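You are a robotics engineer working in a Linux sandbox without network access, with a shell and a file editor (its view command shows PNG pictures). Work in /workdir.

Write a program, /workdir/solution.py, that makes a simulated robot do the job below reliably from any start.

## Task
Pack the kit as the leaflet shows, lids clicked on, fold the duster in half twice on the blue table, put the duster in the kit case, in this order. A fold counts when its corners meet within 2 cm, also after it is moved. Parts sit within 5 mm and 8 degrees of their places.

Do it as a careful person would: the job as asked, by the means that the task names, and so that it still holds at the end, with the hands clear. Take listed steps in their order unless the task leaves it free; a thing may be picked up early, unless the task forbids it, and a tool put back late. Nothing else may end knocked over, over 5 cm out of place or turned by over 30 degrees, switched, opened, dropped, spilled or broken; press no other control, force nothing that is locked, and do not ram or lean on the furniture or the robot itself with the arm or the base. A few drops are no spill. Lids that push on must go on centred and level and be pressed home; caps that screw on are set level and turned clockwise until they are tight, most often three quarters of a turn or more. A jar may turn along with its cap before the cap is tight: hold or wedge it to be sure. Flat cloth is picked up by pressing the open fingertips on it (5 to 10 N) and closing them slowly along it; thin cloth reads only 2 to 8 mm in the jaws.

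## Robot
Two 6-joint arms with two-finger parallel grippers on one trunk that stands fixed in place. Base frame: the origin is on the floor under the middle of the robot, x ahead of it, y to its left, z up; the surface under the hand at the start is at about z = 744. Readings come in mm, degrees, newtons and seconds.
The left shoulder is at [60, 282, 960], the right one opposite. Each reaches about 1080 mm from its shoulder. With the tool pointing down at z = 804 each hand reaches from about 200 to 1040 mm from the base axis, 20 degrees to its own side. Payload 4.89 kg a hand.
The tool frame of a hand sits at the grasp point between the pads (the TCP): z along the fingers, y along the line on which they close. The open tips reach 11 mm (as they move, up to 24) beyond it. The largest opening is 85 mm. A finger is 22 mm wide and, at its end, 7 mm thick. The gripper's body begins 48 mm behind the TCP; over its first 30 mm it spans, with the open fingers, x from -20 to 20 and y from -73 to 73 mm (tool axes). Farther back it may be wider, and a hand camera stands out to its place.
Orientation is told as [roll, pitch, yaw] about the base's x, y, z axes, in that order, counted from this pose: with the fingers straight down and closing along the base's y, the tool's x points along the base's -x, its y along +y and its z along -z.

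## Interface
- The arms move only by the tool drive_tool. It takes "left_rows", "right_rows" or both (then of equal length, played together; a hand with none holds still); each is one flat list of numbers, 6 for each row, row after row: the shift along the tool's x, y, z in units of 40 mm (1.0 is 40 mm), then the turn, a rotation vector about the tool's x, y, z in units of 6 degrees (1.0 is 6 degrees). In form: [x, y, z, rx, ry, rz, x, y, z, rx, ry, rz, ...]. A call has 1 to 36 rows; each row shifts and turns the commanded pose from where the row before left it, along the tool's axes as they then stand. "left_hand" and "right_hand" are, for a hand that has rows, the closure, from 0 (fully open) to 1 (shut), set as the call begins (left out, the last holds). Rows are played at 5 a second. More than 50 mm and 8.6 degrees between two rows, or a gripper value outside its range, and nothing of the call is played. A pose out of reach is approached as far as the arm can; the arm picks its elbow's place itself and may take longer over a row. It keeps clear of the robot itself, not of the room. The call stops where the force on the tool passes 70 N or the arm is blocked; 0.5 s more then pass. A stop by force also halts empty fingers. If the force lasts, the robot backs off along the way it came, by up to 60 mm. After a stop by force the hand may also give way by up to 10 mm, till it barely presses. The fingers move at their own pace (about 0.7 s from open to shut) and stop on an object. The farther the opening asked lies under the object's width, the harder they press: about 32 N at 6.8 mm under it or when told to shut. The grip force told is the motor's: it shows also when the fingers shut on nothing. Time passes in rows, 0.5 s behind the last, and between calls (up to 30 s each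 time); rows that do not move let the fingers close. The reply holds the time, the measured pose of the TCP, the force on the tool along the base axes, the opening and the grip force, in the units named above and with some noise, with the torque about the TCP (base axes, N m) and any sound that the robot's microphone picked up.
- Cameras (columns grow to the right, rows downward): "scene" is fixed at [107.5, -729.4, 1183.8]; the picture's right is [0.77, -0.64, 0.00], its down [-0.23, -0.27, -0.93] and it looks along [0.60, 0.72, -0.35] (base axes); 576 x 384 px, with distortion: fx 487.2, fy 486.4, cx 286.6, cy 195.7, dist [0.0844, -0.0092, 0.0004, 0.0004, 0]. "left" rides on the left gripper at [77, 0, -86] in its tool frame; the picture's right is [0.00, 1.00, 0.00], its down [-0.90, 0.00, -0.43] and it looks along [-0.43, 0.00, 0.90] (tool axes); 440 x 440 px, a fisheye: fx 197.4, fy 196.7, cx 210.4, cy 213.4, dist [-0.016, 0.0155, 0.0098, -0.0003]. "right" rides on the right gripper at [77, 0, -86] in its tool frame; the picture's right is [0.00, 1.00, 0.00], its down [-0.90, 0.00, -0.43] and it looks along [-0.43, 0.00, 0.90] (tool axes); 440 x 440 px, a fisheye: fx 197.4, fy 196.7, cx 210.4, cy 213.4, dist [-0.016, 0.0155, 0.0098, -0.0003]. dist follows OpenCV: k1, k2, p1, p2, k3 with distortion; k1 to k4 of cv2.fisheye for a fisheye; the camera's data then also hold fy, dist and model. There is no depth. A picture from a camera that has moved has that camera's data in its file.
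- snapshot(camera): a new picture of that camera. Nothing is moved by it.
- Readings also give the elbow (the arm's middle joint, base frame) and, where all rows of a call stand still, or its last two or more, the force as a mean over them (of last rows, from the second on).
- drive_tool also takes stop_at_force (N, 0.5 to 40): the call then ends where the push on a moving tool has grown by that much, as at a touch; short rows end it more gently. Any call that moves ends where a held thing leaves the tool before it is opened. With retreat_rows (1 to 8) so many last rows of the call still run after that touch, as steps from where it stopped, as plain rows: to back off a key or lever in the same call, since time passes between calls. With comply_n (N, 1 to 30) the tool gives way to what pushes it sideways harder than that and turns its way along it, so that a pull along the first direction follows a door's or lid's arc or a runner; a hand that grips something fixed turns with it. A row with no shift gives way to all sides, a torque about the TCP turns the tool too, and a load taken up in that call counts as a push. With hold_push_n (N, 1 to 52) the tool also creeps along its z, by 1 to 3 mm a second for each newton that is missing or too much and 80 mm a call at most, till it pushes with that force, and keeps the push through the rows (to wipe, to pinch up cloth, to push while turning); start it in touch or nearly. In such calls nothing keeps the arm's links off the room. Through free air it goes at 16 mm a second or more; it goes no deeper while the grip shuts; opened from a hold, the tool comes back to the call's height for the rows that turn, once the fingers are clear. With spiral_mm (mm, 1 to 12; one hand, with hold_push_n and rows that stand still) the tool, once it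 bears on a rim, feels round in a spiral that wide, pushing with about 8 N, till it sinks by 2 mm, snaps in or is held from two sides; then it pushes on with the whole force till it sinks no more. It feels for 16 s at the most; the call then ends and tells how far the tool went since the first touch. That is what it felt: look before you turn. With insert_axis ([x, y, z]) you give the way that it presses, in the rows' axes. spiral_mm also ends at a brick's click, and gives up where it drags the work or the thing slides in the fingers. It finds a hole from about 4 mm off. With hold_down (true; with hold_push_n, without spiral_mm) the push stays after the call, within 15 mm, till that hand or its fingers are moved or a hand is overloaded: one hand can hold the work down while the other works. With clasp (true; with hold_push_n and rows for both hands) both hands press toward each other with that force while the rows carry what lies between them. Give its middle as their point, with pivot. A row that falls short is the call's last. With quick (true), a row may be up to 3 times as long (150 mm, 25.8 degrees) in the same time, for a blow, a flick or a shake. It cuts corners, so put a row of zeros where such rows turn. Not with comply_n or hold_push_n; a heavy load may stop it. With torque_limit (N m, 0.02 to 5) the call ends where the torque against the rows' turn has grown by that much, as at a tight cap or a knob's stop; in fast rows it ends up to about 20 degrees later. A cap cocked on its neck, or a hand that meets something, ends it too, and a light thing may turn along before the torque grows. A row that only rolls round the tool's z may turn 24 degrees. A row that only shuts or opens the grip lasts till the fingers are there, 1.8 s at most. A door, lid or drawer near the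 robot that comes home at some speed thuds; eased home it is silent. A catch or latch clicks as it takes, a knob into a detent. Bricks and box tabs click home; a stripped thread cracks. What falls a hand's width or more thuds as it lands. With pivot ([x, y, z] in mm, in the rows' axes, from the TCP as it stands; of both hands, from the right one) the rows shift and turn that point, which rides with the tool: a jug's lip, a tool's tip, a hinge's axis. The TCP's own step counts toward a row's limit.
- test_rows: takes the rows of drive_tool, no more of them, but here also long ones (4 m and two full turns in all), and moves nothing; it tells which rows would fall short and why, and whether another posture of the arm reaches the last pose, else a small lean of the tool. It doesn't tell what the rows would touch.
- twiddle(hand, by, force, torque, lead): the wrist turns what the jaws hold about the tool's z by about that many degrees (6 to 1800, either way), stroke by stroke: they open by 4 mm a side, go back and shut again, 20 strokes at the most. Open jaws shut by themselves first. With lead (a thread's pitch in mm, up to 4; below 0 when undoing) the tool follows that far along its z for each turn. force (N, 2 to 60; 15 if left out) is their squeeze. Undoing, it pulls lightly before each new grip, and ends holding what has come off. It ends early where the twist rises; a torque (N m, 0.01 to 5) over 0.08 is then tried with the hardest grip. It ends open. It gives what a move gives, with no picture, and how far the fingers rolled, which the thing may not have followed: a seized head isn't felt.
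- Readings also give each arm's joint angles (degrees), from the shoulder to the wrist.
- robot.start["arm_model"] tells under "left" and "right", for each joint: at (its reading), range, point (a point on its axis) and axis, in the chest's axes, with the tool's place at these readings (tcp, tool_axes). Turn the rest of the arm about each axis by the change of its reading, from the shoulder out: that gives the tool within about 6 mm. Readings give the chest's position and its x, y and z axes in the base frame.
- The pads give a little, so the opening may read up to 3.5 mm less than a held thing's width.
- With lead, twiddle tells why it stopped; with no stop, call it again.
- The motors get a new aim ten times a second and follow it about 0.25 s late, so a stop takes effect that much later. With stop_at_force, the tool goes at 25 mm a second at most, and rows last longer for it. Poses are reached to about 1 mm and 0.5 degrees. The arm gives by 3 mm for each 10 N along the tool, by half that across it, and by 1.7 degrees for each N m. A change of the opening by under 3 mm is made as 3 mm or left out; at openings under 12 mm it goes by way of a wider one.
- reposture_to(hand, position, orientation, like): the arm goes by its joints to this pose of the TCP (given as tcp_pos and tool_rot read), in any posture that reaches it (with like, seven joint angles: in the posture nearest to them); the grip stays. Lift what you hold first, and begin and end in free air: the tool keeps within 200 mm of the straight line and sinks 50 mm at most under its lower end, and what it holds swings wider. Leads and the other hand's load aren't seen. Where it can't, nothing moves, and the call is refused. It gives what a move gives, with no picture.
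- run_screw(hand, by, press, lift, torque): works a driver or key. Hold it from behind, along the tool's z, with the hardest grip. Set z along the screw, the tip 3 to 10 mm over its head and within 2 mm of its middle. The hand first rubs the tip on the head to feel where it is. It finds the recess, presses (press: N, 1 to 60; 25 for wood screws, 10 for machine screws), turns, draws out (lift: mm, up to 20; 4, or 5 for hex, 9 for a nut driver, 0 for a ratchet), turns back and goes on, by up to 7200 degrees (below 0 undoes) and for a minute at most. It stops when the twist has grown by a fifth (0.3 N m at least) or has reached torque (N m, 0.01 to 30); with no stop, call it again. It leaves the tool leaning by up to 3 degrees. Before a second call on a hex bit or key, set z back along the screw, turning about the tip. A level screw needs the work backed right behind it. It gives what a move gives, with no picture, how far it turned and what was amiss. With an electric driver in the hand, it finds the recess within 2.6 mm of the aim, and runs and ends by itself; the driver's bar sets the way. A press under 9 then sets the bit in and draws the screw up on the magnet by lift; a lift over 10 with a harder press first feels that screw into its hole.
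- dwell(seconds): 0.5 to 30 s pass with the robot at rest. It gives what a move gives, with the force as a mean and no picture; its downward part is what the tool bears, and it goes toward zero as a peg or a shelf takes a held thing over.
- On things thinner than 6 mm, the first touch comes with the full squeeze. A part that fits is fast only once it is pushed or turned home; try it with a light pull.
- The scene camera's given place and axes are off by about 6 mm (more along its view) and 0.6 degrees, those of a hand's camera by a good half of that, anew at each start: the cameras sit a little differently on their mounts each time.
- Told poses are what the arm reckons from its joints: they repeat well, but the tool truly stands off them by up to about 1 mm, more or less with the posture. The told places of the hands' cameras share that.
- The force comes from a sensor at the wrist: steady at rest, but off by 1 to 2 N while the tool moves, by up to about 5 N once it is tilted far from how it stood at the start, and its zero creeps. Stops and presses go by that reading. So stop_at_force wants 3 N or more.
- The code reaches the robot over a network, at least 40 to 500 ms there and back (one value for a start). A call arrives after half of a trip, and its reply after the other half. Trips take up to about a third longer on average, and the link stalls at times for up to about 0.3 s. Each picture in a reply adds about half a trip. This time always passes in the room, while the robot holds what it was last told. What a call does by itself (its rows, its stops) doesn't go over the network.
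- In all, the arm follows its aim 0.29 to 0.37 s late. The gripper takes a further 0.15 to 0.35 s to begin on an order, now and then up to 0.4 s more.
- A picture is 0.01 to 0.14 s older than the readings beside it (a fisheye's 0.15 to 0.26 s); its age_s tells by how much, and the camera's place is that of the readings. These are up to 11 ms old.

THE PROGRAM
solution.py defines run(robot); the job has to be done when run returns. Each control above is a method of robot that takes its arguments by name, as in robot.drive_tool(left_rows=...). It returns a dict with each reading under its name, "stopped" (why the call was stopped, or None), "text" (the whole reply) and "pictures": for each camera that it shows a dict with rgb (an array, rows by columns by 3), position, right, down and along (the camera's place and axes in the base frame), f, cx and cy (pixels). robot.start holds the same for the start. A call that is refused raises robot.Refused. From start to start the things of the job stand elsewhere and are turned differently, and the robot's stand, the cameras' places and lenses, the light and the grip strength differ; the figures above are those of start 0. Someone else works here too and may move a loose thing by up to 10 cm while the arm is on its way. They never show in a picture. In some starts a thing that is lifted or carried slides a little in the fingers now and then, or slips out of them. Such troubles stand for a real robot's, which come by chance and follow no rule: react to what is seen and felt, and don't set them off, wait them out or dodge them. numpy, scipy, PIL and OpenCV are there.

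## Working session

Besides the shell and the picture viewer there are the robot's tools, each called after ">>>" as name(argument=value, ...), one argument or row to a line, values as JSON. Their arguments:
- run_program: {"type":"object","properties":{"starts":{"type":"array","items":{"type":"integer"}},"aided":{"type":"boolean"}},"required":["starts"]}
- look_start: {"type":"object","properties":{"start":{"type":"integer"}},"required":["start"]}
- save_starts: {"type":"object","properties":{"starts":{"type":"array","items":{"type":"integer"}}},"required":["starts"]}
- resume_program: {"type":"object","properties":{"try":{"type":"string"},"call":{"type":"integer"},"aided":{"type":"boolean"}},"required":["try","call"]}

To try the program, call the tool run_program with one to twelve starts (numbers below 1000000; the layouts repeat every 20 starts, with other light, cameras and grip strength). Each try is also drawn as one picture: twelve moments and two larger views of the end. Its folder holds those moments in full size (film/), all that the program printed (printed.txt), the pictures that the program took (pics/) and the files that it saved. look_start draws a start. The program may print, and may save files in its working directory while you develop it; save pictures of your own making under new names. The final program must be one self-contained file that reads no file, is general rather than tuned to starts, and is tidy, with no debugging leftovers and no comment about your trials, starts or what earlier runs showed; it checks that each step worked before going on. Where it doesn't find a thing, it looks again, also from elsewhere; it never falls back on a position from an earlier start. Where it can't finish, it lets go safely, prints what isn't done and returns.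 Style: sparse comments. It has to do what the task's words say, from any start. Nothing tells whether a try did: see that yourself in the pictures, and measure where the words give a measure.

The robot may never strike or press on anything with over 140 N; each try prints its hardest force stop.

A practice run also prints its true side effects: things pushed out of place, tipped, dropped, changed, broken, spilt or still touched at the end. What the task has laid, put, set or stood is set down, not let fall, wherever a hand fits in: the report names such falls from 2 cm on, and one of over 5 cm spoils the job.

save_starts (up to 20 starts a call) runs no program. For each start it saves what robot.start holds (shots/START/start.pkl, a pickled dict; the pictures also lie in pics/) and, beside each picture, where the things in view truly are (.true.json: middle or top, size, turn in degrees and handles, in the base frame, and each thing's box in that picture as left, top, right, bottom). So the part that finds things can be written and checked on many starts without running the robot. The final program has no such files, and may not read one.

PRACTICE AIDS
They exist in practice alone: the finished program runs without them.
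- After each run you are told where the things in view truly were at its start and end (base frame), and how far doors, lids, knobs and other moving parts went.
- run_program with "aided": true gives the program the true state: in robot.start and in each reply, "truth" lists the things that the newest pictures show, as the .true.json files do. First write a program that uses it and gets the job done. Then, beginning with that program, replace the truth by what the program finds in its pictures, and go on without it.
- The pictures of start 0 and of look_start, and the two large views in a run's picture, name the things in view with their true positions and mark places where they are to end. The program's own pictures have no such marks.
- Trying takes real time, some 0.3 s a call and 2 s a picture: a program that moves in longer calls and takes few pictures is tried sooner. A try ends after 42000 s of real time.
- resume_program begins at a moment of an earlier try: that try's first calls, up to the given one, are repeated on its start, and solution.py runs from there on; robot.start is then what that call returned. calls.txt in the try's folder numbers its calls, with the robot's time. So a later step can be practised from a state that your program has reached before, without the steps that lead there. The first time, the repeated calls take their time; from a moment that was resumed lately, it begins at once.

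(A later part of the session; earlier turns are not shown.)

View /tmp/m.png

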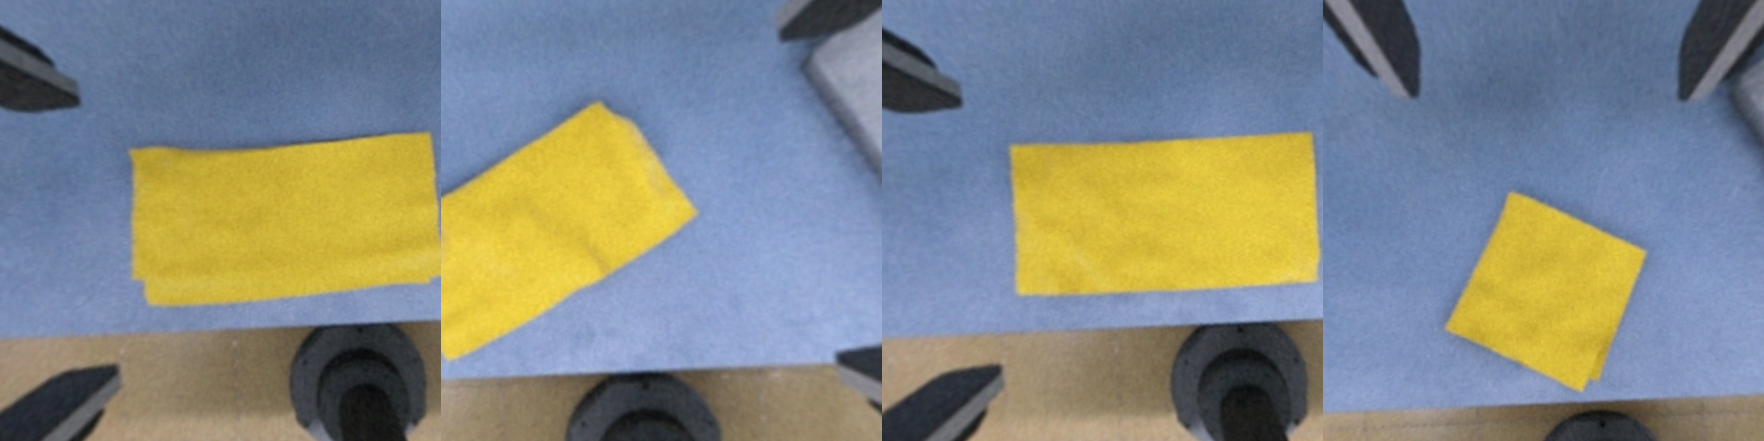

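```bash
cd /workdir && wc -l dev/src/* && ls
```

```text
   120 dev/src/1_base.py
   249 dev/src/2_vision.py
   182 dev/src/3_motion.py
   183 dev/src/4_room.py
   301 dev/src/5_pack.py
   654 dev/src/6_cloth.py
   106 dev/src/8_dbg.py
    42 dev/src/9_run.py
  1837 total
dev
pics
runs
shots
solution.py
start0
```

```bash
cd /workdir && cat dev/src/6_cloth.py
```

```text
PLEAT, CREASE = 42, 38  # openings that gather the cloth: to spread it, to fold it
FOUR_LAYERS = 2.95  # the least that they read in the jaws
OVERHANG = 33  # of the folded duster's corner over the table's edge, where a finger gets under it
STEPS = 100
Sheet = namedtuple("Sheet", "outline middle area")  # the outline runs anticlockwise, a point every 2 mm


def sheet_from(contour):
    closed = np.vstack([contour, contour[:1]])
    arc = vec(0, np.cumsum(norm(np.diff(closed, axis=0))))
    outline = np.stack([np.interp(np.arange(0, arc[-1], 2), arc, column) for column in closed.T], 1)
    moments, area = cv2.moments(outline.astype(np.float32)), cv2.contourArea(outline.astype(np.float32), True)
    return Sheet(outline[::1 if area > 0 else -1], vec(moments["m10"], moments["m01"]) / moments["m00"], abs(area))


def corner_angles(outline, reach):
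    ahead, behind = (np.roll(outline, k * reach // 2, 0) - outline for k in (-1, 1))
    return (bearing(behind) - bearing(ahead)) % 360


def squareness(outline):
    """How much each point of an outline looks like one of the cloth's own corners, from 0 to 1."""
    return np.mean([ramp(abs(corner_angles(outline, reach) - 90 - 120 / reach), 12 + 240 / reach, 4)
                    for reach in (12, 20, 32, 50, 80)], 0)


def straight_sides(outline, away, whim):
    """Stretches of an outline that may be edges of the cloth: (merit, first, last), the best one first.

    Those that face the robot count less, as the cloth cannot be drawn over the table's edge by them."""
    count, corners, sides = len(outline), squareness(outline), []
    peaks = (corners == ndimage.maximum_filter1d(corners, 15, mode="wrap")) & (corners > 0.1)
    ends = np.flatnonzero(peaks | (np.arange(count) % 6 == 0))
    for first, last in itertools.permutations(ends, 2):
        chord, steps = outline[last] - outline[first], (last - first) % count
        if 135 < norm(chord) < 330 and steps < 0.7 * norm(chord):
            inset = (outline[(first + np.arange(steps)) % count] - outline[first]) @ left_of(unit(chord))
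            merit = corners[first] + corners[last] + norm(chord) / 200 - abs(inset).mean() / 12 + inset.min() / 25
            sides.append((merit - 0.6 * (left_of(unit(chord)) @ away > 0.42) + unit(chord) @ whim, first, last))
    return sorted(sides, reverse=True)


def four_sides(outline):
    """Lines through an outline's four sides: the corners where they meet and the share of each that is there."""
    box = cv2.boxPoints(cv2.minAreaRect(outline.astype(np.float32))).astype(float)
    box = box[np.argsort(bearing(box - box.mean(0)))]
    normals, offsets, shares = [], [], []
    for a, b in zip(box, np.roll(box, -1, 0)):
        along, inset = (outline - a) @ unit(b - a), (outline - a) @ left_of(unit(b - a))
        near = (inset < 35) & (along > 10) & (along < norm(b - a) - 10)
        terms = np.stack([1 - along / norm(b - a), along / norm(b - a)], 1)[near]
        lines = grid((-6, -6), (24, 24), 1).reshape(-1, 2)
        line = lines[np.exp(-((lines @ terms.T - inset[near]) / 3) ** 2).sum(1).argmax()]
        on = abs(terms @ line - inset[near]) < 4
        line = np.linalg.lstsq(terms[on], inset[near][on])[0]
        a, b = np.array([a, b]) + line[:, None] * left_of(unit(b - a))
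        normals.append(left_of(unit(b - a)))
        offsets.append(normals[-1] @ a)
        shares.append(2 * on.sum() / (norm(b - a) - 20))
    corners = [np.linalg.solve([normals[i - 1], normals[i]], [offsets[i - 1], offsets[i]]) for i in range(4)]
    return np.array(corners), vec(shares)


def side_lengths(corners):
    return norm(np.roll(corners, -1, 0) - corners)


def crease(tips, first):
    """The line that mirrors the side from tips[first] on, and the one opposite, onto themselves: point and direction."""
    a, b, c, d = np.roll(tips - tips.mean(0), -first, 0) @ (1, 1j)
    return tips.mean(0), toward(np.angle(a * b + c * d, deg=True) / 2)


def middle_line(corners, side):
    """Where the fold that halves this side and the opposite one meets them."""
    mids = (corners + np.roll(corners, -1, 0))[[side, side + 2]] / 2
    middle, along = crease(corners, side)
    return middle + ((mids - middle) @ along)[:, None] * along


def splay_for(span):
    """How far two hands with their fingertips this far apart have to lean away from each other."""
    return max(215 - span, 0) / 9.3


def level_reach(hand, pose):
    """The pose, pitched as far as the arm needs it to while both fingertips stay level; None if too far."""
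    for pitch in sorted(range(-28, 29, 4), key=abs):
        pitched = pose + vec(0, 0, 0, 0, pitch * toward(pose[3]))
        if norm(pitched[4:]) < 31 and stretch_of(hand, pitched) < FULL_STRETCH - 2:
            return pitched if abs(pose[3] - heading(hand, pose)) < 160 else None
    return None


def under(hand, xy, z, ahead, width, tilt=40.0, roll=0.0):
    """The pose whose lower fingertip is at this place, with the fingers leaning ahead."""
    cos, sin = toward(tilt)
    tip = vec(xy, z) + vec(sin * ahead, -cos) * tip_gain(width) + vec(cos * ahead, sin) * width / 2
    pose = vec(tip, wrap(bearing(ahead) - 90 * SIDE[hand], heading(hand, xy)), tilt * ahead)
    return pose_of(tip, frame(pose)[1] @ spin(0, -roll, 0), pose[3])


class Folder:
    """Spreads the duster, folds it and lays it in the case."""

    def __init__(self, room):
        self.room, self.rig = room, room.rig
        self.middle = room.cells[room.yellow].mean(0) if room.yellow.any() else room.on_table(300, 0)
        room.yellow[:] = False
        self.things = room.obstacles() + UP * room.z
        self.across = bearing(left_of(room.inward))
        self.held_line = self.length = self.loose_end = None
        self.areas, self.smoothed, self.dice = [], False, np.random.default_rng(0)
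        side, kit = -SIDE[room.packer], self.things[room.gap_to_case(self.things) == 0]
        clear = side * room.table_coordinates(kit)[:, 1] + np.where(kit[:, 2] < room.z + 70, 180, 250)
        self.lane = side * max(clear.max(), side * room.table_coordinates(vec(room.front[0] + 200, 0))[1])
        depth, sideways = room.table_coordinates(self.things).T
        self.margin = np.clip(min(380 - distance(room.packer, room.on_table(0, self.lane)) / 2,
                                  depth[abs(sideways - self.lane) < 170].min(initial=room.depth) - 420), 0, 50)

    def place(self, depth, sideways=0.0):
        return self.room.on_table(self.margin + depth, self.lane + sideways)

    def holds(self, hand):
        return 0.6 < self.rig.width(hand) < 16

    def gap_to_things(self, hand, pose):
        return gap_to(self.things, hand, pose)

    def aside(self, hand, xy):
        """A waiting pose that leaves the other hand room to work here."""
        y = SIDE[hand] * np.clip(SIDE[hand] * xy[1] + 440, 100, 800)
        return vec(max(xy[0] - 130, 380), y, self.room.z + 220, 0, 0, 0)

    def trace_cloth(self, view):
        room = self.room
        points = at_height(grid(self.middle - 285, self.middle + 285, 1.5), room.z + 2)
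        inside = room.gap_to_case(points) == 0
        points[..., 2] += inside * (TRAY_FLOOR + 3)
        row = (room.gap_to_case(points) < 15) & (abs(room.case_coordinates(points)[..., 1] / room.size - ROW) < 45)
        seen = view.sees(points)
        depth = room.table_coordinates(points)[..., 0]
        free = seen & (depth > -60) & ~(row & (view.colour("brown", points) > 0.3))
        yellow = largest(ndimage.binary_opening((view.colour("yellow", points) > 0.35) & free & (depth > 2), iterations=2))
        if yellow.sum() < 2000:
            return None, False
        blue = pixels(cv2.GaussianBlur(view.blue, (0, 0), 0.6), view.project(points))
        around, beyond = ndimage.binary_dilation(yellow, iterations=12) & ~yellow, free & (depth <= 2)
        cloth = free & ~beyond & (2 * blue < np.median(blue[yellow]) + np.quantile(blue[around], 0.6))
        if beyond.any():
            cloth |= beyond & (2 * blue < np.median(blue[yellow]) + np.quantile(blue[beyond], 0.3))
        cloth = ndimage.binary_propagation(yellow & cloth, mask=ndimage.binary_opening(cloth))
        border = max(cv2.findContours(cloth.astype(np.uint8), cv2.RETR_EXTERNAL, cv2.CHAIN_APPROX_NONE)[0], key=len)[:, 0]
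        contour = ndimage.gaussian_filter1d(points[border[:, 1], border[:, 0], :2], 0.9, axis=0, mode="wrap")
        return sheet_from(contour), not (cloth & ~ndimage.binary_erosion(seen, iterations=2)).any()

    def look(self, height):
        """The duster's outline from above."""
        room, rig, sheet = self.room, self.rig, None
        for attempt in range(4):
            options = []
            for hand, turn in itertools.product(HANDS, range(-140, 141, 20)):
                yaw = heading(hand, self.middle) + turn
                pose = vec(self.middle + 55 * toward(yaw), room.z + height + 40 * attempt, yaw, 0, 0)
                options.append((max(stretch_of(hand, pose), FULL_STRETCH) + 40 * (hand != room.packer)
                                + 99 * (elbow_room(hand, pose) < 0) + abs(yaw - rig.pose(hand)[3]) / 20, hand, pose))
            _, hand, pose = min(options, key=lambda o: o[0])
            rig.travel({hand: pose, OTHER[hand]: self.aside(OTHER[hand], pose)}, grip=85, rest=1)
            view = rig.view(hand)
            sheet, whole = self.trace_cloth(view)
            dbg_sheet(self, view, sheet, whole)  #D
            if sheet:
                self.middle = sheet.middle
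            else:
                yellow = largest(mean_seen(mosaic(room.overview(attempt), "yellow", at_height(room.cells, room.z))) > 0.4)
                self.middle = room.cells[yellow].mean(0) if yellow.any() else self.middle
            if whole:
                break
        if not sheet:
            raise Trouble("the duster is not in view")
        return sheet

    def curls(self, corners):
        """How far each corner falls short of its place and how high it stands, from a picture from either side."""
        room, rig, juts = self.room, self.rig, []
        out, left = unit(corners - self.middle), left_of(room.inward)
        rig.travel({hand: vec(self.middle + 58 * room.inward + 135 * SIDE[hand] * left, room.z + 150,
                              bearing(room.inward), -20 * SIDE[hand] * left) for hand in HANDS}, rest=1)
        for hand in HANDS:
            sheet, _ = self.trace_cloth(rig.view(hand))
            tag("second", middle=self.middle); dbg("whole", _)  #D
            if not sheet:
                raise Trouble("the duster is not in view")
            juts.append((sheet.outline @ out.T).max(0) - (four_sides(sheet.outline)[0] @ out.T).max(0))
        near, far = np.where(out @ left > 0, juts, juts[::-1])
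        return -near, 1.5 * (far - near) + 2

    def moved(self, poses, xy, height, turn=0.0, tilt=0.0, wider=0.0):
        """The poses of the hands, moved as one; tilt points the fingers away from the robot."""
        middle = np.mean([p[:2] for p in poses.values()], 0)
        swing = spin(-tilt * left_of(self.room.inward), 0) @ spin(0, 0, turn)
        arms = {hand: spin(0, 0, turn)[:2, :2] @ (p[:2] - middle) for hand, p in poses.items()}
        return {hand: pose_of(vec(xy + arms[hand] + unit(arms[hand]) * wider / 2, self.room.z + height),
                              swing @ frame(p)[1], p[3] + turn) for hand, p in poses.items()}

    def go(self, stations, **options):
        return self.rig.move({hand: [s[hand] for s in stations] for hand in stations[0]}, **options)

    def carry(self, stations, **options):
        touched = self.go(stations, **options)
        if not all(self.holds(hand) for hand in stations[0]):
            raise Trouble("the duster slipped from the fingers")
        return touched

    def skew(self, poses):
        """The turn that brings the two hands side by side."""
        return wrap(self.across - bearing(poses["left"][:2] - poses["right"][:2]))

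    def approach(self, poses):
        middle, turn = (poses["left"][:2] + poses["right"][:2]) / 2, self.skew(poses)
        wider = max(330 - 2 * norm(poses["left"][:2] - middle), 0)
        return [self.moved(poses, middle, 150 + 20 * t, turn * t, wider=wider * t) for t in (1, 0.67, 0.33, 0)]

    def two_hand_grip(self, left, right):
        """Poses for a pinch at both points, closing across the line between them; None if there are none."""
        line, best, most = wrap(bearing(left - right), self.across), None, 0
        if abs(line - self.across) > 115:
            return None
        for more, flips in itertools.product((0, 6, 12), ((0, 0), (0, 180), (180, 0))):
            splay = (splay_for(norm(left - right)) + more) * toward(line)
            poses = {"left": level_reach("left", vec(left, self.room.z, line - 180 + flips[0], -splay)),
                     "right": level_reach("right", vec(right, self.room.z, line - flips[1], splay))}
            if any(p is None for p in poses.values()):
                continue
            for p in poses.values():
                p[:2] += 0.3 * p[4:]
            gap = min(gap_between_arms(poses),
                      *[min(self.gap_to_things(*item), elbow_room(*item) + 15) for item in poses.items()])
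            merit = min(gap, 30) + 20 - more - sum(flips) / 30
            if gap > 10 and merit > most and min(map(gap_between_arms, self.approach(poses))) > 5:
                best, most = poses, merit
        return best

    def touch(self, hand, pose):
        """Goes down to the pose; gives the one at which the fingertips just touch there."""
        rig = self.rig
        rig.move({hand: pose + vec(0, 0, 12, 0, 0, 0)}, step=25, rest=2)
        rig.shift([hand], -22 * UP, step=2, stop_at_force=3)
        return rig.pose(hand) + vec(0, 0, 0.3 * np.clip(rig.force(hand)[2], 0, 8), 0, 0, 0)

    def press(self, poses, width, force):
        """Sets the fingertips on the cloth with this force; tells what the wrists then read."""
        rig, hands = self.rig, list(poses)
        rig.move({hand: p + vec(0, 0, 16 - tip_gain(width) + 0.2 * norm(p[4:]), 0, 0, 0) for hand, p in poses.items()},
                 step=25, rest=2)
        zero = {hand: np.clip(rig.force(hand)[2], -2, 2) for hand in hands}
        for hand in hands:
            rig.shift([hand], -45 * UP, step=2.5, stop_at_force=3)
        for _ in range(4):
            rig.stay(hands, 4, hold_push_n=force + max(zero.values()))
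            if all(rig.force(hand)[2] - zero[hand] > force - 1.5 for hand in hands):
                break
        return force + max(zero.values())

    def pinch(self, poses, width, force=7, slowly=False, layered=False):
        """Presses the open fingertips on the cloth and closes them along it."""
        rig, hands = self.rig, list(poses)
        push = self.press(poses, width, force)
        for opening in range(width - 5, 12, -6) if slowly else ():
            rig.stay(hands, 2, grip=opening, hold_push_n=push)
        rig.stay(hands, 5, grip=0, hold_push_n=push)
        rig.shift(hands, UP * 14, step=7)
< truncated lines 273-413 >
...0), (self.margin + 285, 44),
                                                   (self.margin + 300, 18))]
        self.carry(way[:1], step=25, rest=4)
        self.carry(way[1:], step=20)
        onward = -1 if toward_robot else 1
        self.unpinch(self.moved(poses, self.place(end), 0), PLEAT, onward=onward * self.room.inward)
        self.held_line = np.linspace(self.place(end + 50 * onward, -170), self.place(end + 50 * onward, 170), 30)
        self.middle = self.place(190)

    def smooth(self, corners, shortfalls):
        """Presses curled corners down; those that have flapped over are first opened with a rising stroke."""
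        room, rig = self.room, self.rig
        for corner, short in zip(corners, shortfalls):
            inward, flap, low = unit(self.middle - corner), np.clip(short, 13, 40), np.interp(short, (10, 13), (9, 2))
            hand = min(HANDS, key=lambda h: abs(distance(h, corner) - 550))
            start = vec(corner + (2 * flap + 34) * inward, room.z, wrap(bearing(inward), heading(hand, corner), 180), 0, 0)
            rig.travel({hand: start + vec(0, 0, 150, 0, 0, 0), OTHER[hand]: self.aside(OTHER[hand], corner)}, grip=0)
            start = self.touch(hand, start)
            rig.move({hand: [vec(corner + inside * inward, start[2] + up, start[3:]) for inside, up in (
                (2 * flap + 34, low), (flap + 32, low), (flap + 5, 8), (0.6 * flap, 6), (0.3 * flap, 0))]}, step=4)
            rig.rise([hand], room.z + 150)

    def fold(self, poses, skew, end, layered=False):
        """Pinches the middle line so that the halves hang together, and draws them onto the table over its edge."""
        room = self.room
        if not poses:
            raise Trouble("the middle of the duster is out of reach")
        dbg_plan("fold", poses)  #D
        self.go(self.approach(poses), grip=CREASE)
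        poses = self.pinch_layers(poses) if layered else self.pinch(poses, CREASE, 8, slowly=True)
        dbg("WIDTH", [self.rig.width(hand) for hand in HANDS])  #D
        middle = (poses["left"][:2] + poses["right"][:2]) / 2
        hang, turn, ahead = self.length / 2 - 18, self.skew(poses) + skew, toward(bearing(room.inward) + skew)
        inmost = room.table_coordinates(end)[0] + norm(poses["left"][:2] - middle) * abs(toward(skew)[1])
        edge = end - ahead * inmost / toward(skew)[0]
        self.carry([self.moved(poses, middle, hang + 40)], step=20)
        self.carry([self.leaning(poses, middle + (edge - 30 * ahead - middle) * t, hang + 40, turn * t, int(20 * t))
                    for t in np.linspace(0.125, 1, 8)], step=25, rest=5)
        dbg_hang(self, "hang", hang)  #D
        self.carry([self.leaning(poses, base + along * ahead, height, turn, lean) for base, along, height, lean in (
            (edge, -30, hang - 40, 20), (edge, 20, hang - 45, 25), (edge, 70, 45, 35), (edge, 105, 28, 35),
            (end, -40, 18, 35), (end, -20, 14, 35))], step=12)
        self.release(HANDS, 20)
        self.middle, self.held_line = end - ahead * self.length / 4, None

    def fold_once(self, corners, curls):
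        """Folds the way round that leaves curled corners inside, and else with the least turning."""
        self.length, out = side_lengths(corners).mean(), unit(corners - corners.mean(0))
        curled = np.maximum(curls - 7, 0) @ out

        def cost(line):
            left = unit(line[0] - line[1])
            return curled @ (2 * left_of(left) - SIDE[self.room.packer] * left) - 4 * left @ toward(self.across)

        lines = sorted((middle_line(corners, side)[::order] for side in (0, 1) for order in (1, -1)), key=cost)
        grips = (self.two_hand_grip(*(line + 14 * unit(line[::-1] - line))) for line in lines)
        self.fold(next(filter(None, grips), None), 0, self.place(190))

    def plan_overhang(self):
        """Where the packing hand has room at the table's edge: the place, the duster's skew and the hand's."""
        room, hand, options = self.room, self.room.packer, []
        for sideways, (skew, askew) in itertools.product(range(-60, 141, 20), ((28, 0), (10, 45))):
            corner = room.on_table(-OVERHANG, self.lane - SIDE[hand] * sideways)
            ahead = toward(bearing(room.inward) - SIDE[hand] * (45 - skew + askew))
            spare = min(elbow_room(hand, pose) for pose in self.way_under(self.bite(corner, ahead, askew), ahead))
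            crowded = max(340 - distance(OTHER[hand], corner), 0)
            options.append((min(spare, 12) - askew / 4 - abs(sideways) / 50 - crowded, corner, SIDE[hand] * skew, askew))
        return max(options, key=lambda o: o[0])[1:]

    def fold_twice(self, corners):
        """The packing hand takes the open edge, so that the four corners come to lie on its side."""
        room, side = self.room, SIDE[self.room.packer]
        near, far = sorted(middle_line(corners, side_lengths(corners)[:2].argmax()), key=lambda p: p @ room.inward)
        points = [near + 26 * unit(far - near), far + 14 * unit(near - far)]
        corner, skew, _ = self.plan_overhang()
        ahead = toward(bearing(room.inward) + skew)
        end = corner + ahead * (self.length / 2 + OVERHANG + 24) - side * left_of(ahead) * (self.length / 4 + 6)
        self.fold(self.two_hand_grip(*points[::side]), skew, end, layered=True)
        self.loose_end = corner + ahead * (OVERHANG + 24)

    def slide(self, corners, by):
        """Pushes the folded duster by its far side toward the table's edge."""
        room, rig, hand = self.room, self.rig, self.room.packer
        a, b = max(zip(corners, np.roll(corners, -1, 0)), key=lambda ends: sum(ends) @ room.inward)
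        way = left_of(unit(b - a))
        xy = (a + b) / 2 - 21 * way
        pose = vec(xy, room.z - tip_gain(85), wrap(bearing(way), heading(hand, xy), 180), 0, 0)
        rig.travel({hand: pose + vec(0, 0, 150, 0, 0, 0), OTHER[hand]: self.aside(OTHER[hand], xy)}, grip=85)
        rig.move({hand: self.touch(hand, pose) + vec(0, 0, 1, 0, 0, 0)})
        rig.shift([hand], vec(way * (16 - max(by, 14) / (way @ room.inward)), 0), step=4)
        rig.shift([hand], vec(-10 * way, 4))
        rig.rise([hand], room.z + 100)
        self.middle = corners.mean(0) + way * by / 2

    def bite(self, corner, ahead, askew):
        """Where the lower fingertip goes under the overhanging corner, clear of the table."""
        room = self.room
        tip = corner + 24 * ahead + SIDE[room.packer] * left_of(ahead) * askew / 4
        return tip - room.inward * max(room.table_coordinates(tip)[0] + 11 * abs(ahead @ left_of(room.inward)) + 5, 0)

    def way_under(self, tip, ahead):
        return [under(self.room.packer, tip - back * ahead, self.room.z + height, ahead, 76)
                for back, height in ((40, 90), (40, -26), (12, -26), (0, 4))]

    def clasp(self, tip, ahead):
        """Takes the four corners by their faces; the lower finger stays where it is while the other one closes."""
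        room, rig, hand = self.room, self.rig, self.room.packer
        way = self.way_under(tip, ahead)
        room.park(OTHER[hand])
        rig.move({hand: [way[0] + vec(60 * room.inward, 30, 0, 0, 0), way[0]]}, grip=76)
        rig.move({hand: way[1]}, step=15)
        rig.move({hand: way[2:]}, step=6)
        for width in (62, 49, 36, 24, 12, 0):
            rig.move({hand: under(hand, tip, room.z + 4, ahead, width)}, step=5, grip=width)
        rig.stay([hand], 1, grip=0)
        dbg("WIDTH", [rig.width(hand)]); dbg_hang(self, "clasped", 0)  #D
        if not self.holds(hand):
            raise Trouble("the fingers missed the duster")

    def way_into_tray(self, askew, hang):
        """Poses that lay the duster, held by a corner, square into the tray, and those that let go of it."""
        room, hand, options = self.room, self.room.packer, []
        tray, floor = room.in_case(TRAY), room.z + TRAY_FLOOR
        for turn, tilt in itertools.product((45, 135, 225, 315), (30, 20, 10)):
            ahead = toward(room.case[2] + turn)
            xy = tray - (hang - 8 - self.length / 2.83) * ahead
            way = np.array([under(hand, xy + along * ahead, floor + height, ahead, width, tilt * share, askew / 1.5)
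                            for along, height, width, share in (
                (hang + 5, hang + 5, 0, 0), (hang - 50, hang - 25, 0, 0.5), (50, 85, 0, 1), (15, 45, 0, 1), (4, 20, 0, 1),
                (4, 20, 14, 1), (4, 20, 28, 1), (4, 20, 40, 1), (-38, 75 - tilt, 40, 1))])
            way[:, 3] = wrap(way[:, 3], way[4, 3])
            options.append((min(self.gap_to_things(hand, way[4] + vec(0, 0, 15, 0, 0, 0)), 15) + tilt / 3
                            + min(min(elbow_room(hand, p), FULL_STRETCH - stretch_of(hand, p), 0,
                                      150 - abs(p[3] - heading(hand, p))) for p in way), way))
        return max(options, key=lambda o: o[0])[1]

    def stow(self, corners):
        """Carries the folded duster by its four corners, so that these stay together, and lays it in the tray."""
        room, rig, hand = self.room, self.rig, self.room.packer
        corner, askew = self.open_corner(corners), self.plan_overhang()[2]
        ahead = toward(bearing(corners.mean(0) - corner) - SIDE[hand] * askew)
        tip, hang = self.bite(corner, ahead, askew), self.length / 1.414 - 20
        dbg_plan("stow", {hand: vec(tip, 0, bearing(ahead) + 90)})  #D
        self.clasp(tip, ahead)
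        way = self.way_into_tray(askew, hang)
        top = hang + room.z + (PARTS["cap"].seat + CAP.height) * room.size + 25
        self.carry([{hand: under(hand, tip + along * unit(corners.mean(0) - corner), z, ahead, 0, tilt, askew * share)}
                    for along, z, tilt, share in ((8, room.z + 50, 32, 0), (30, room.z + 130, 10, 0.3),
                                                  (90, room.z + 210, 0, 0.6), (160, top, 0, 0.67))], step=20)
        dbg_hang(self, "up", hang)  #D
        self.carry([{hand: vec(way[0, :2], top, way[0, 3:])}], step=25, turn=6, rest=4)
        self.carry([{hand: pose} for pose in way[:5]], step=12)
        dbg_hang(self, "laid", hang)  #D
        for pose, width in zip(way[5:], (14, 28, 40, 40)):
            rig.move({hand: pose}, step=6, grip=width)
        rig.rise([hand], room.z + 170)
        room.check_case()
        self.middle, self.loose_end = room.in_case(TRAY), way[4, :2]

    def open_corner(self, corners):
        return corners[(corners @ (SIDE[self.room.packer] * left_of(self.room.inward) - self.room.inward)).argmax()]

    def shape(self, sheet, folds, leeway=0):
        """The duster's corners if it has the shape that so many folds give, else None."""
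        corners, shares = four_sides(sheet.outline)
        lengths = side_lengths(corners)
        dbg("SHAPE", folds, lengths, shares, cdist(corners, sheet.outline).min(1), np.sort(cv2.minAreaRect(sheet.outline.astype(np.float32))[1]), self.length)  #D
        if folds == 0:
            diagonals = norm(corners[:2] - corners[2:])
            fits = lengths.min() > 235 and np.ptp(lengths) < 12 and np.ptp(diagonals) < 18 and shares.min() > 0.7
        else:
            wanted = self.length * vec(1, 1, 3 - folds, 3 - folds) / 2
            excess = np.sort(cv2.minAreaRect(sheet.outline.astype(np.float32))[1]) - wanted[1:3]
            errors = np.sort(lengths) - wanted
            fits = abs(errors).max() < 22 and shares.min() > 0.6 and max(excess.sum(), np.ptp(errors) + 3.5) < leeway
        return corners if fits else None

    def put_down(self):
        """Lowers whatever the hands hold onto the table and lets go."""
        hands = [hand for hand in HANDS if self.holds(hand)]
        if len(hands) == 1:
            self.rig.rise([OTHER[hands[0]]], self.room.z + 200)
            self.rig.move({OTHER[hands[0]]: self.aside(OTHER[hands[0]], self.place(200))})
        if hands:
            self.rig.rise(hands, self.room.z + 330, step=30)
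            poses = {hand: self.rig.pose(hand) for hand in hands}
            self.go([self.moved(poses, self.place(200), height) for height in (400, 35)], step=30)
            self.middle, self.areas = self.place(200), []
        self.rig.stay(HANDS, 3, grip=50)
        self.rig.rise(HANDS, self.room.z + 150)

    def flatten(self, sheet, leeway):
        """Gives the duster's corners and their curls if it lies flat; else takes one step toward that."""
        corners = self.shape(sheet, 0)
        if corners is not None:
            short, raised = self.curls(corners)
            dbg_flat(self, corners, raised, short)  #D
            curls = np.maximum(short, raised)
            tucked_under = (short > 20) & (raised < 12)
            if curls.max() > 8 and not tucked_under.any() and not self.smoothed:
                self.smoothed = True
                return self.smooth(corners[curls > 8], short[curls > 8])
            if short.max() < 9.5 + leeway:
                return corners, curls
        stuck = not self.areas or len(self.areas) % 3 == 0 and max(self.areas[-2:] + [sheet.area]) < 52000
        whim = toward(self.dice.uniform(0, 360)) * ramp(len(self.areas), 4, 8) * 0.7  # so that no choice recurs for ever
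        self.areas, self.smoothed = self.areas + [sheet.area], False
        return self.draw_out(sheet, whim) if stuck else self.spread(sheet, whim)

    def finish(self):
        """Looks before each step, and begins anew where the duster is not as the last step should have left it."""
        room, folds, leeway, faults = self.room, 0, 0, 0
        for step in range(STEPS):
            try:
                if faults:
                    self.put_down()
                sheet, lenience = self.look(180 if folds else 240), 3 * step / STEPS
                corners = self.shape(sheet, folds, leeway + lenience) if folds and faults < 3 else None
                if corners is None:
                    folds = 0
                    flat = self.flatten(sheet, lenience)
                    if flat:
                        self.fold_once(*flat)
                        folds, leeway, self.areas = 1, 19, []
                elif folds == 1:
                    self.fold_twice(corners)
                    folds, leeway = 2, 16.5
                    room.check_case()
                elif room.gap_to_case(sheet.outline).max() < 8:
                    dbg("TROUBLE", "duster", "DONE")  #D
                    return
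                elif room.table_coordinates(self.open_corner(corners))[0] > 7 - OVERHANG:
                    self.slide(corners, room.table_coordinates(self.open_corner(corners))[0] + OVERHANG)
                    leeway = 26
                else:
                    self.stow(corners)
                    leeway = 19
                faults = 0
            except FAULTS:
                import traceback; dbg("TROUBLE", "duster", traceback.format_exc().strip().split("\n")[-1].split("Trouble: ")[-1]); dbg("  " + traceback.format_exc().replace("\n", " "))  #D
                faults += 1
        raise Trouble("the duster is not folded and in the case")
```

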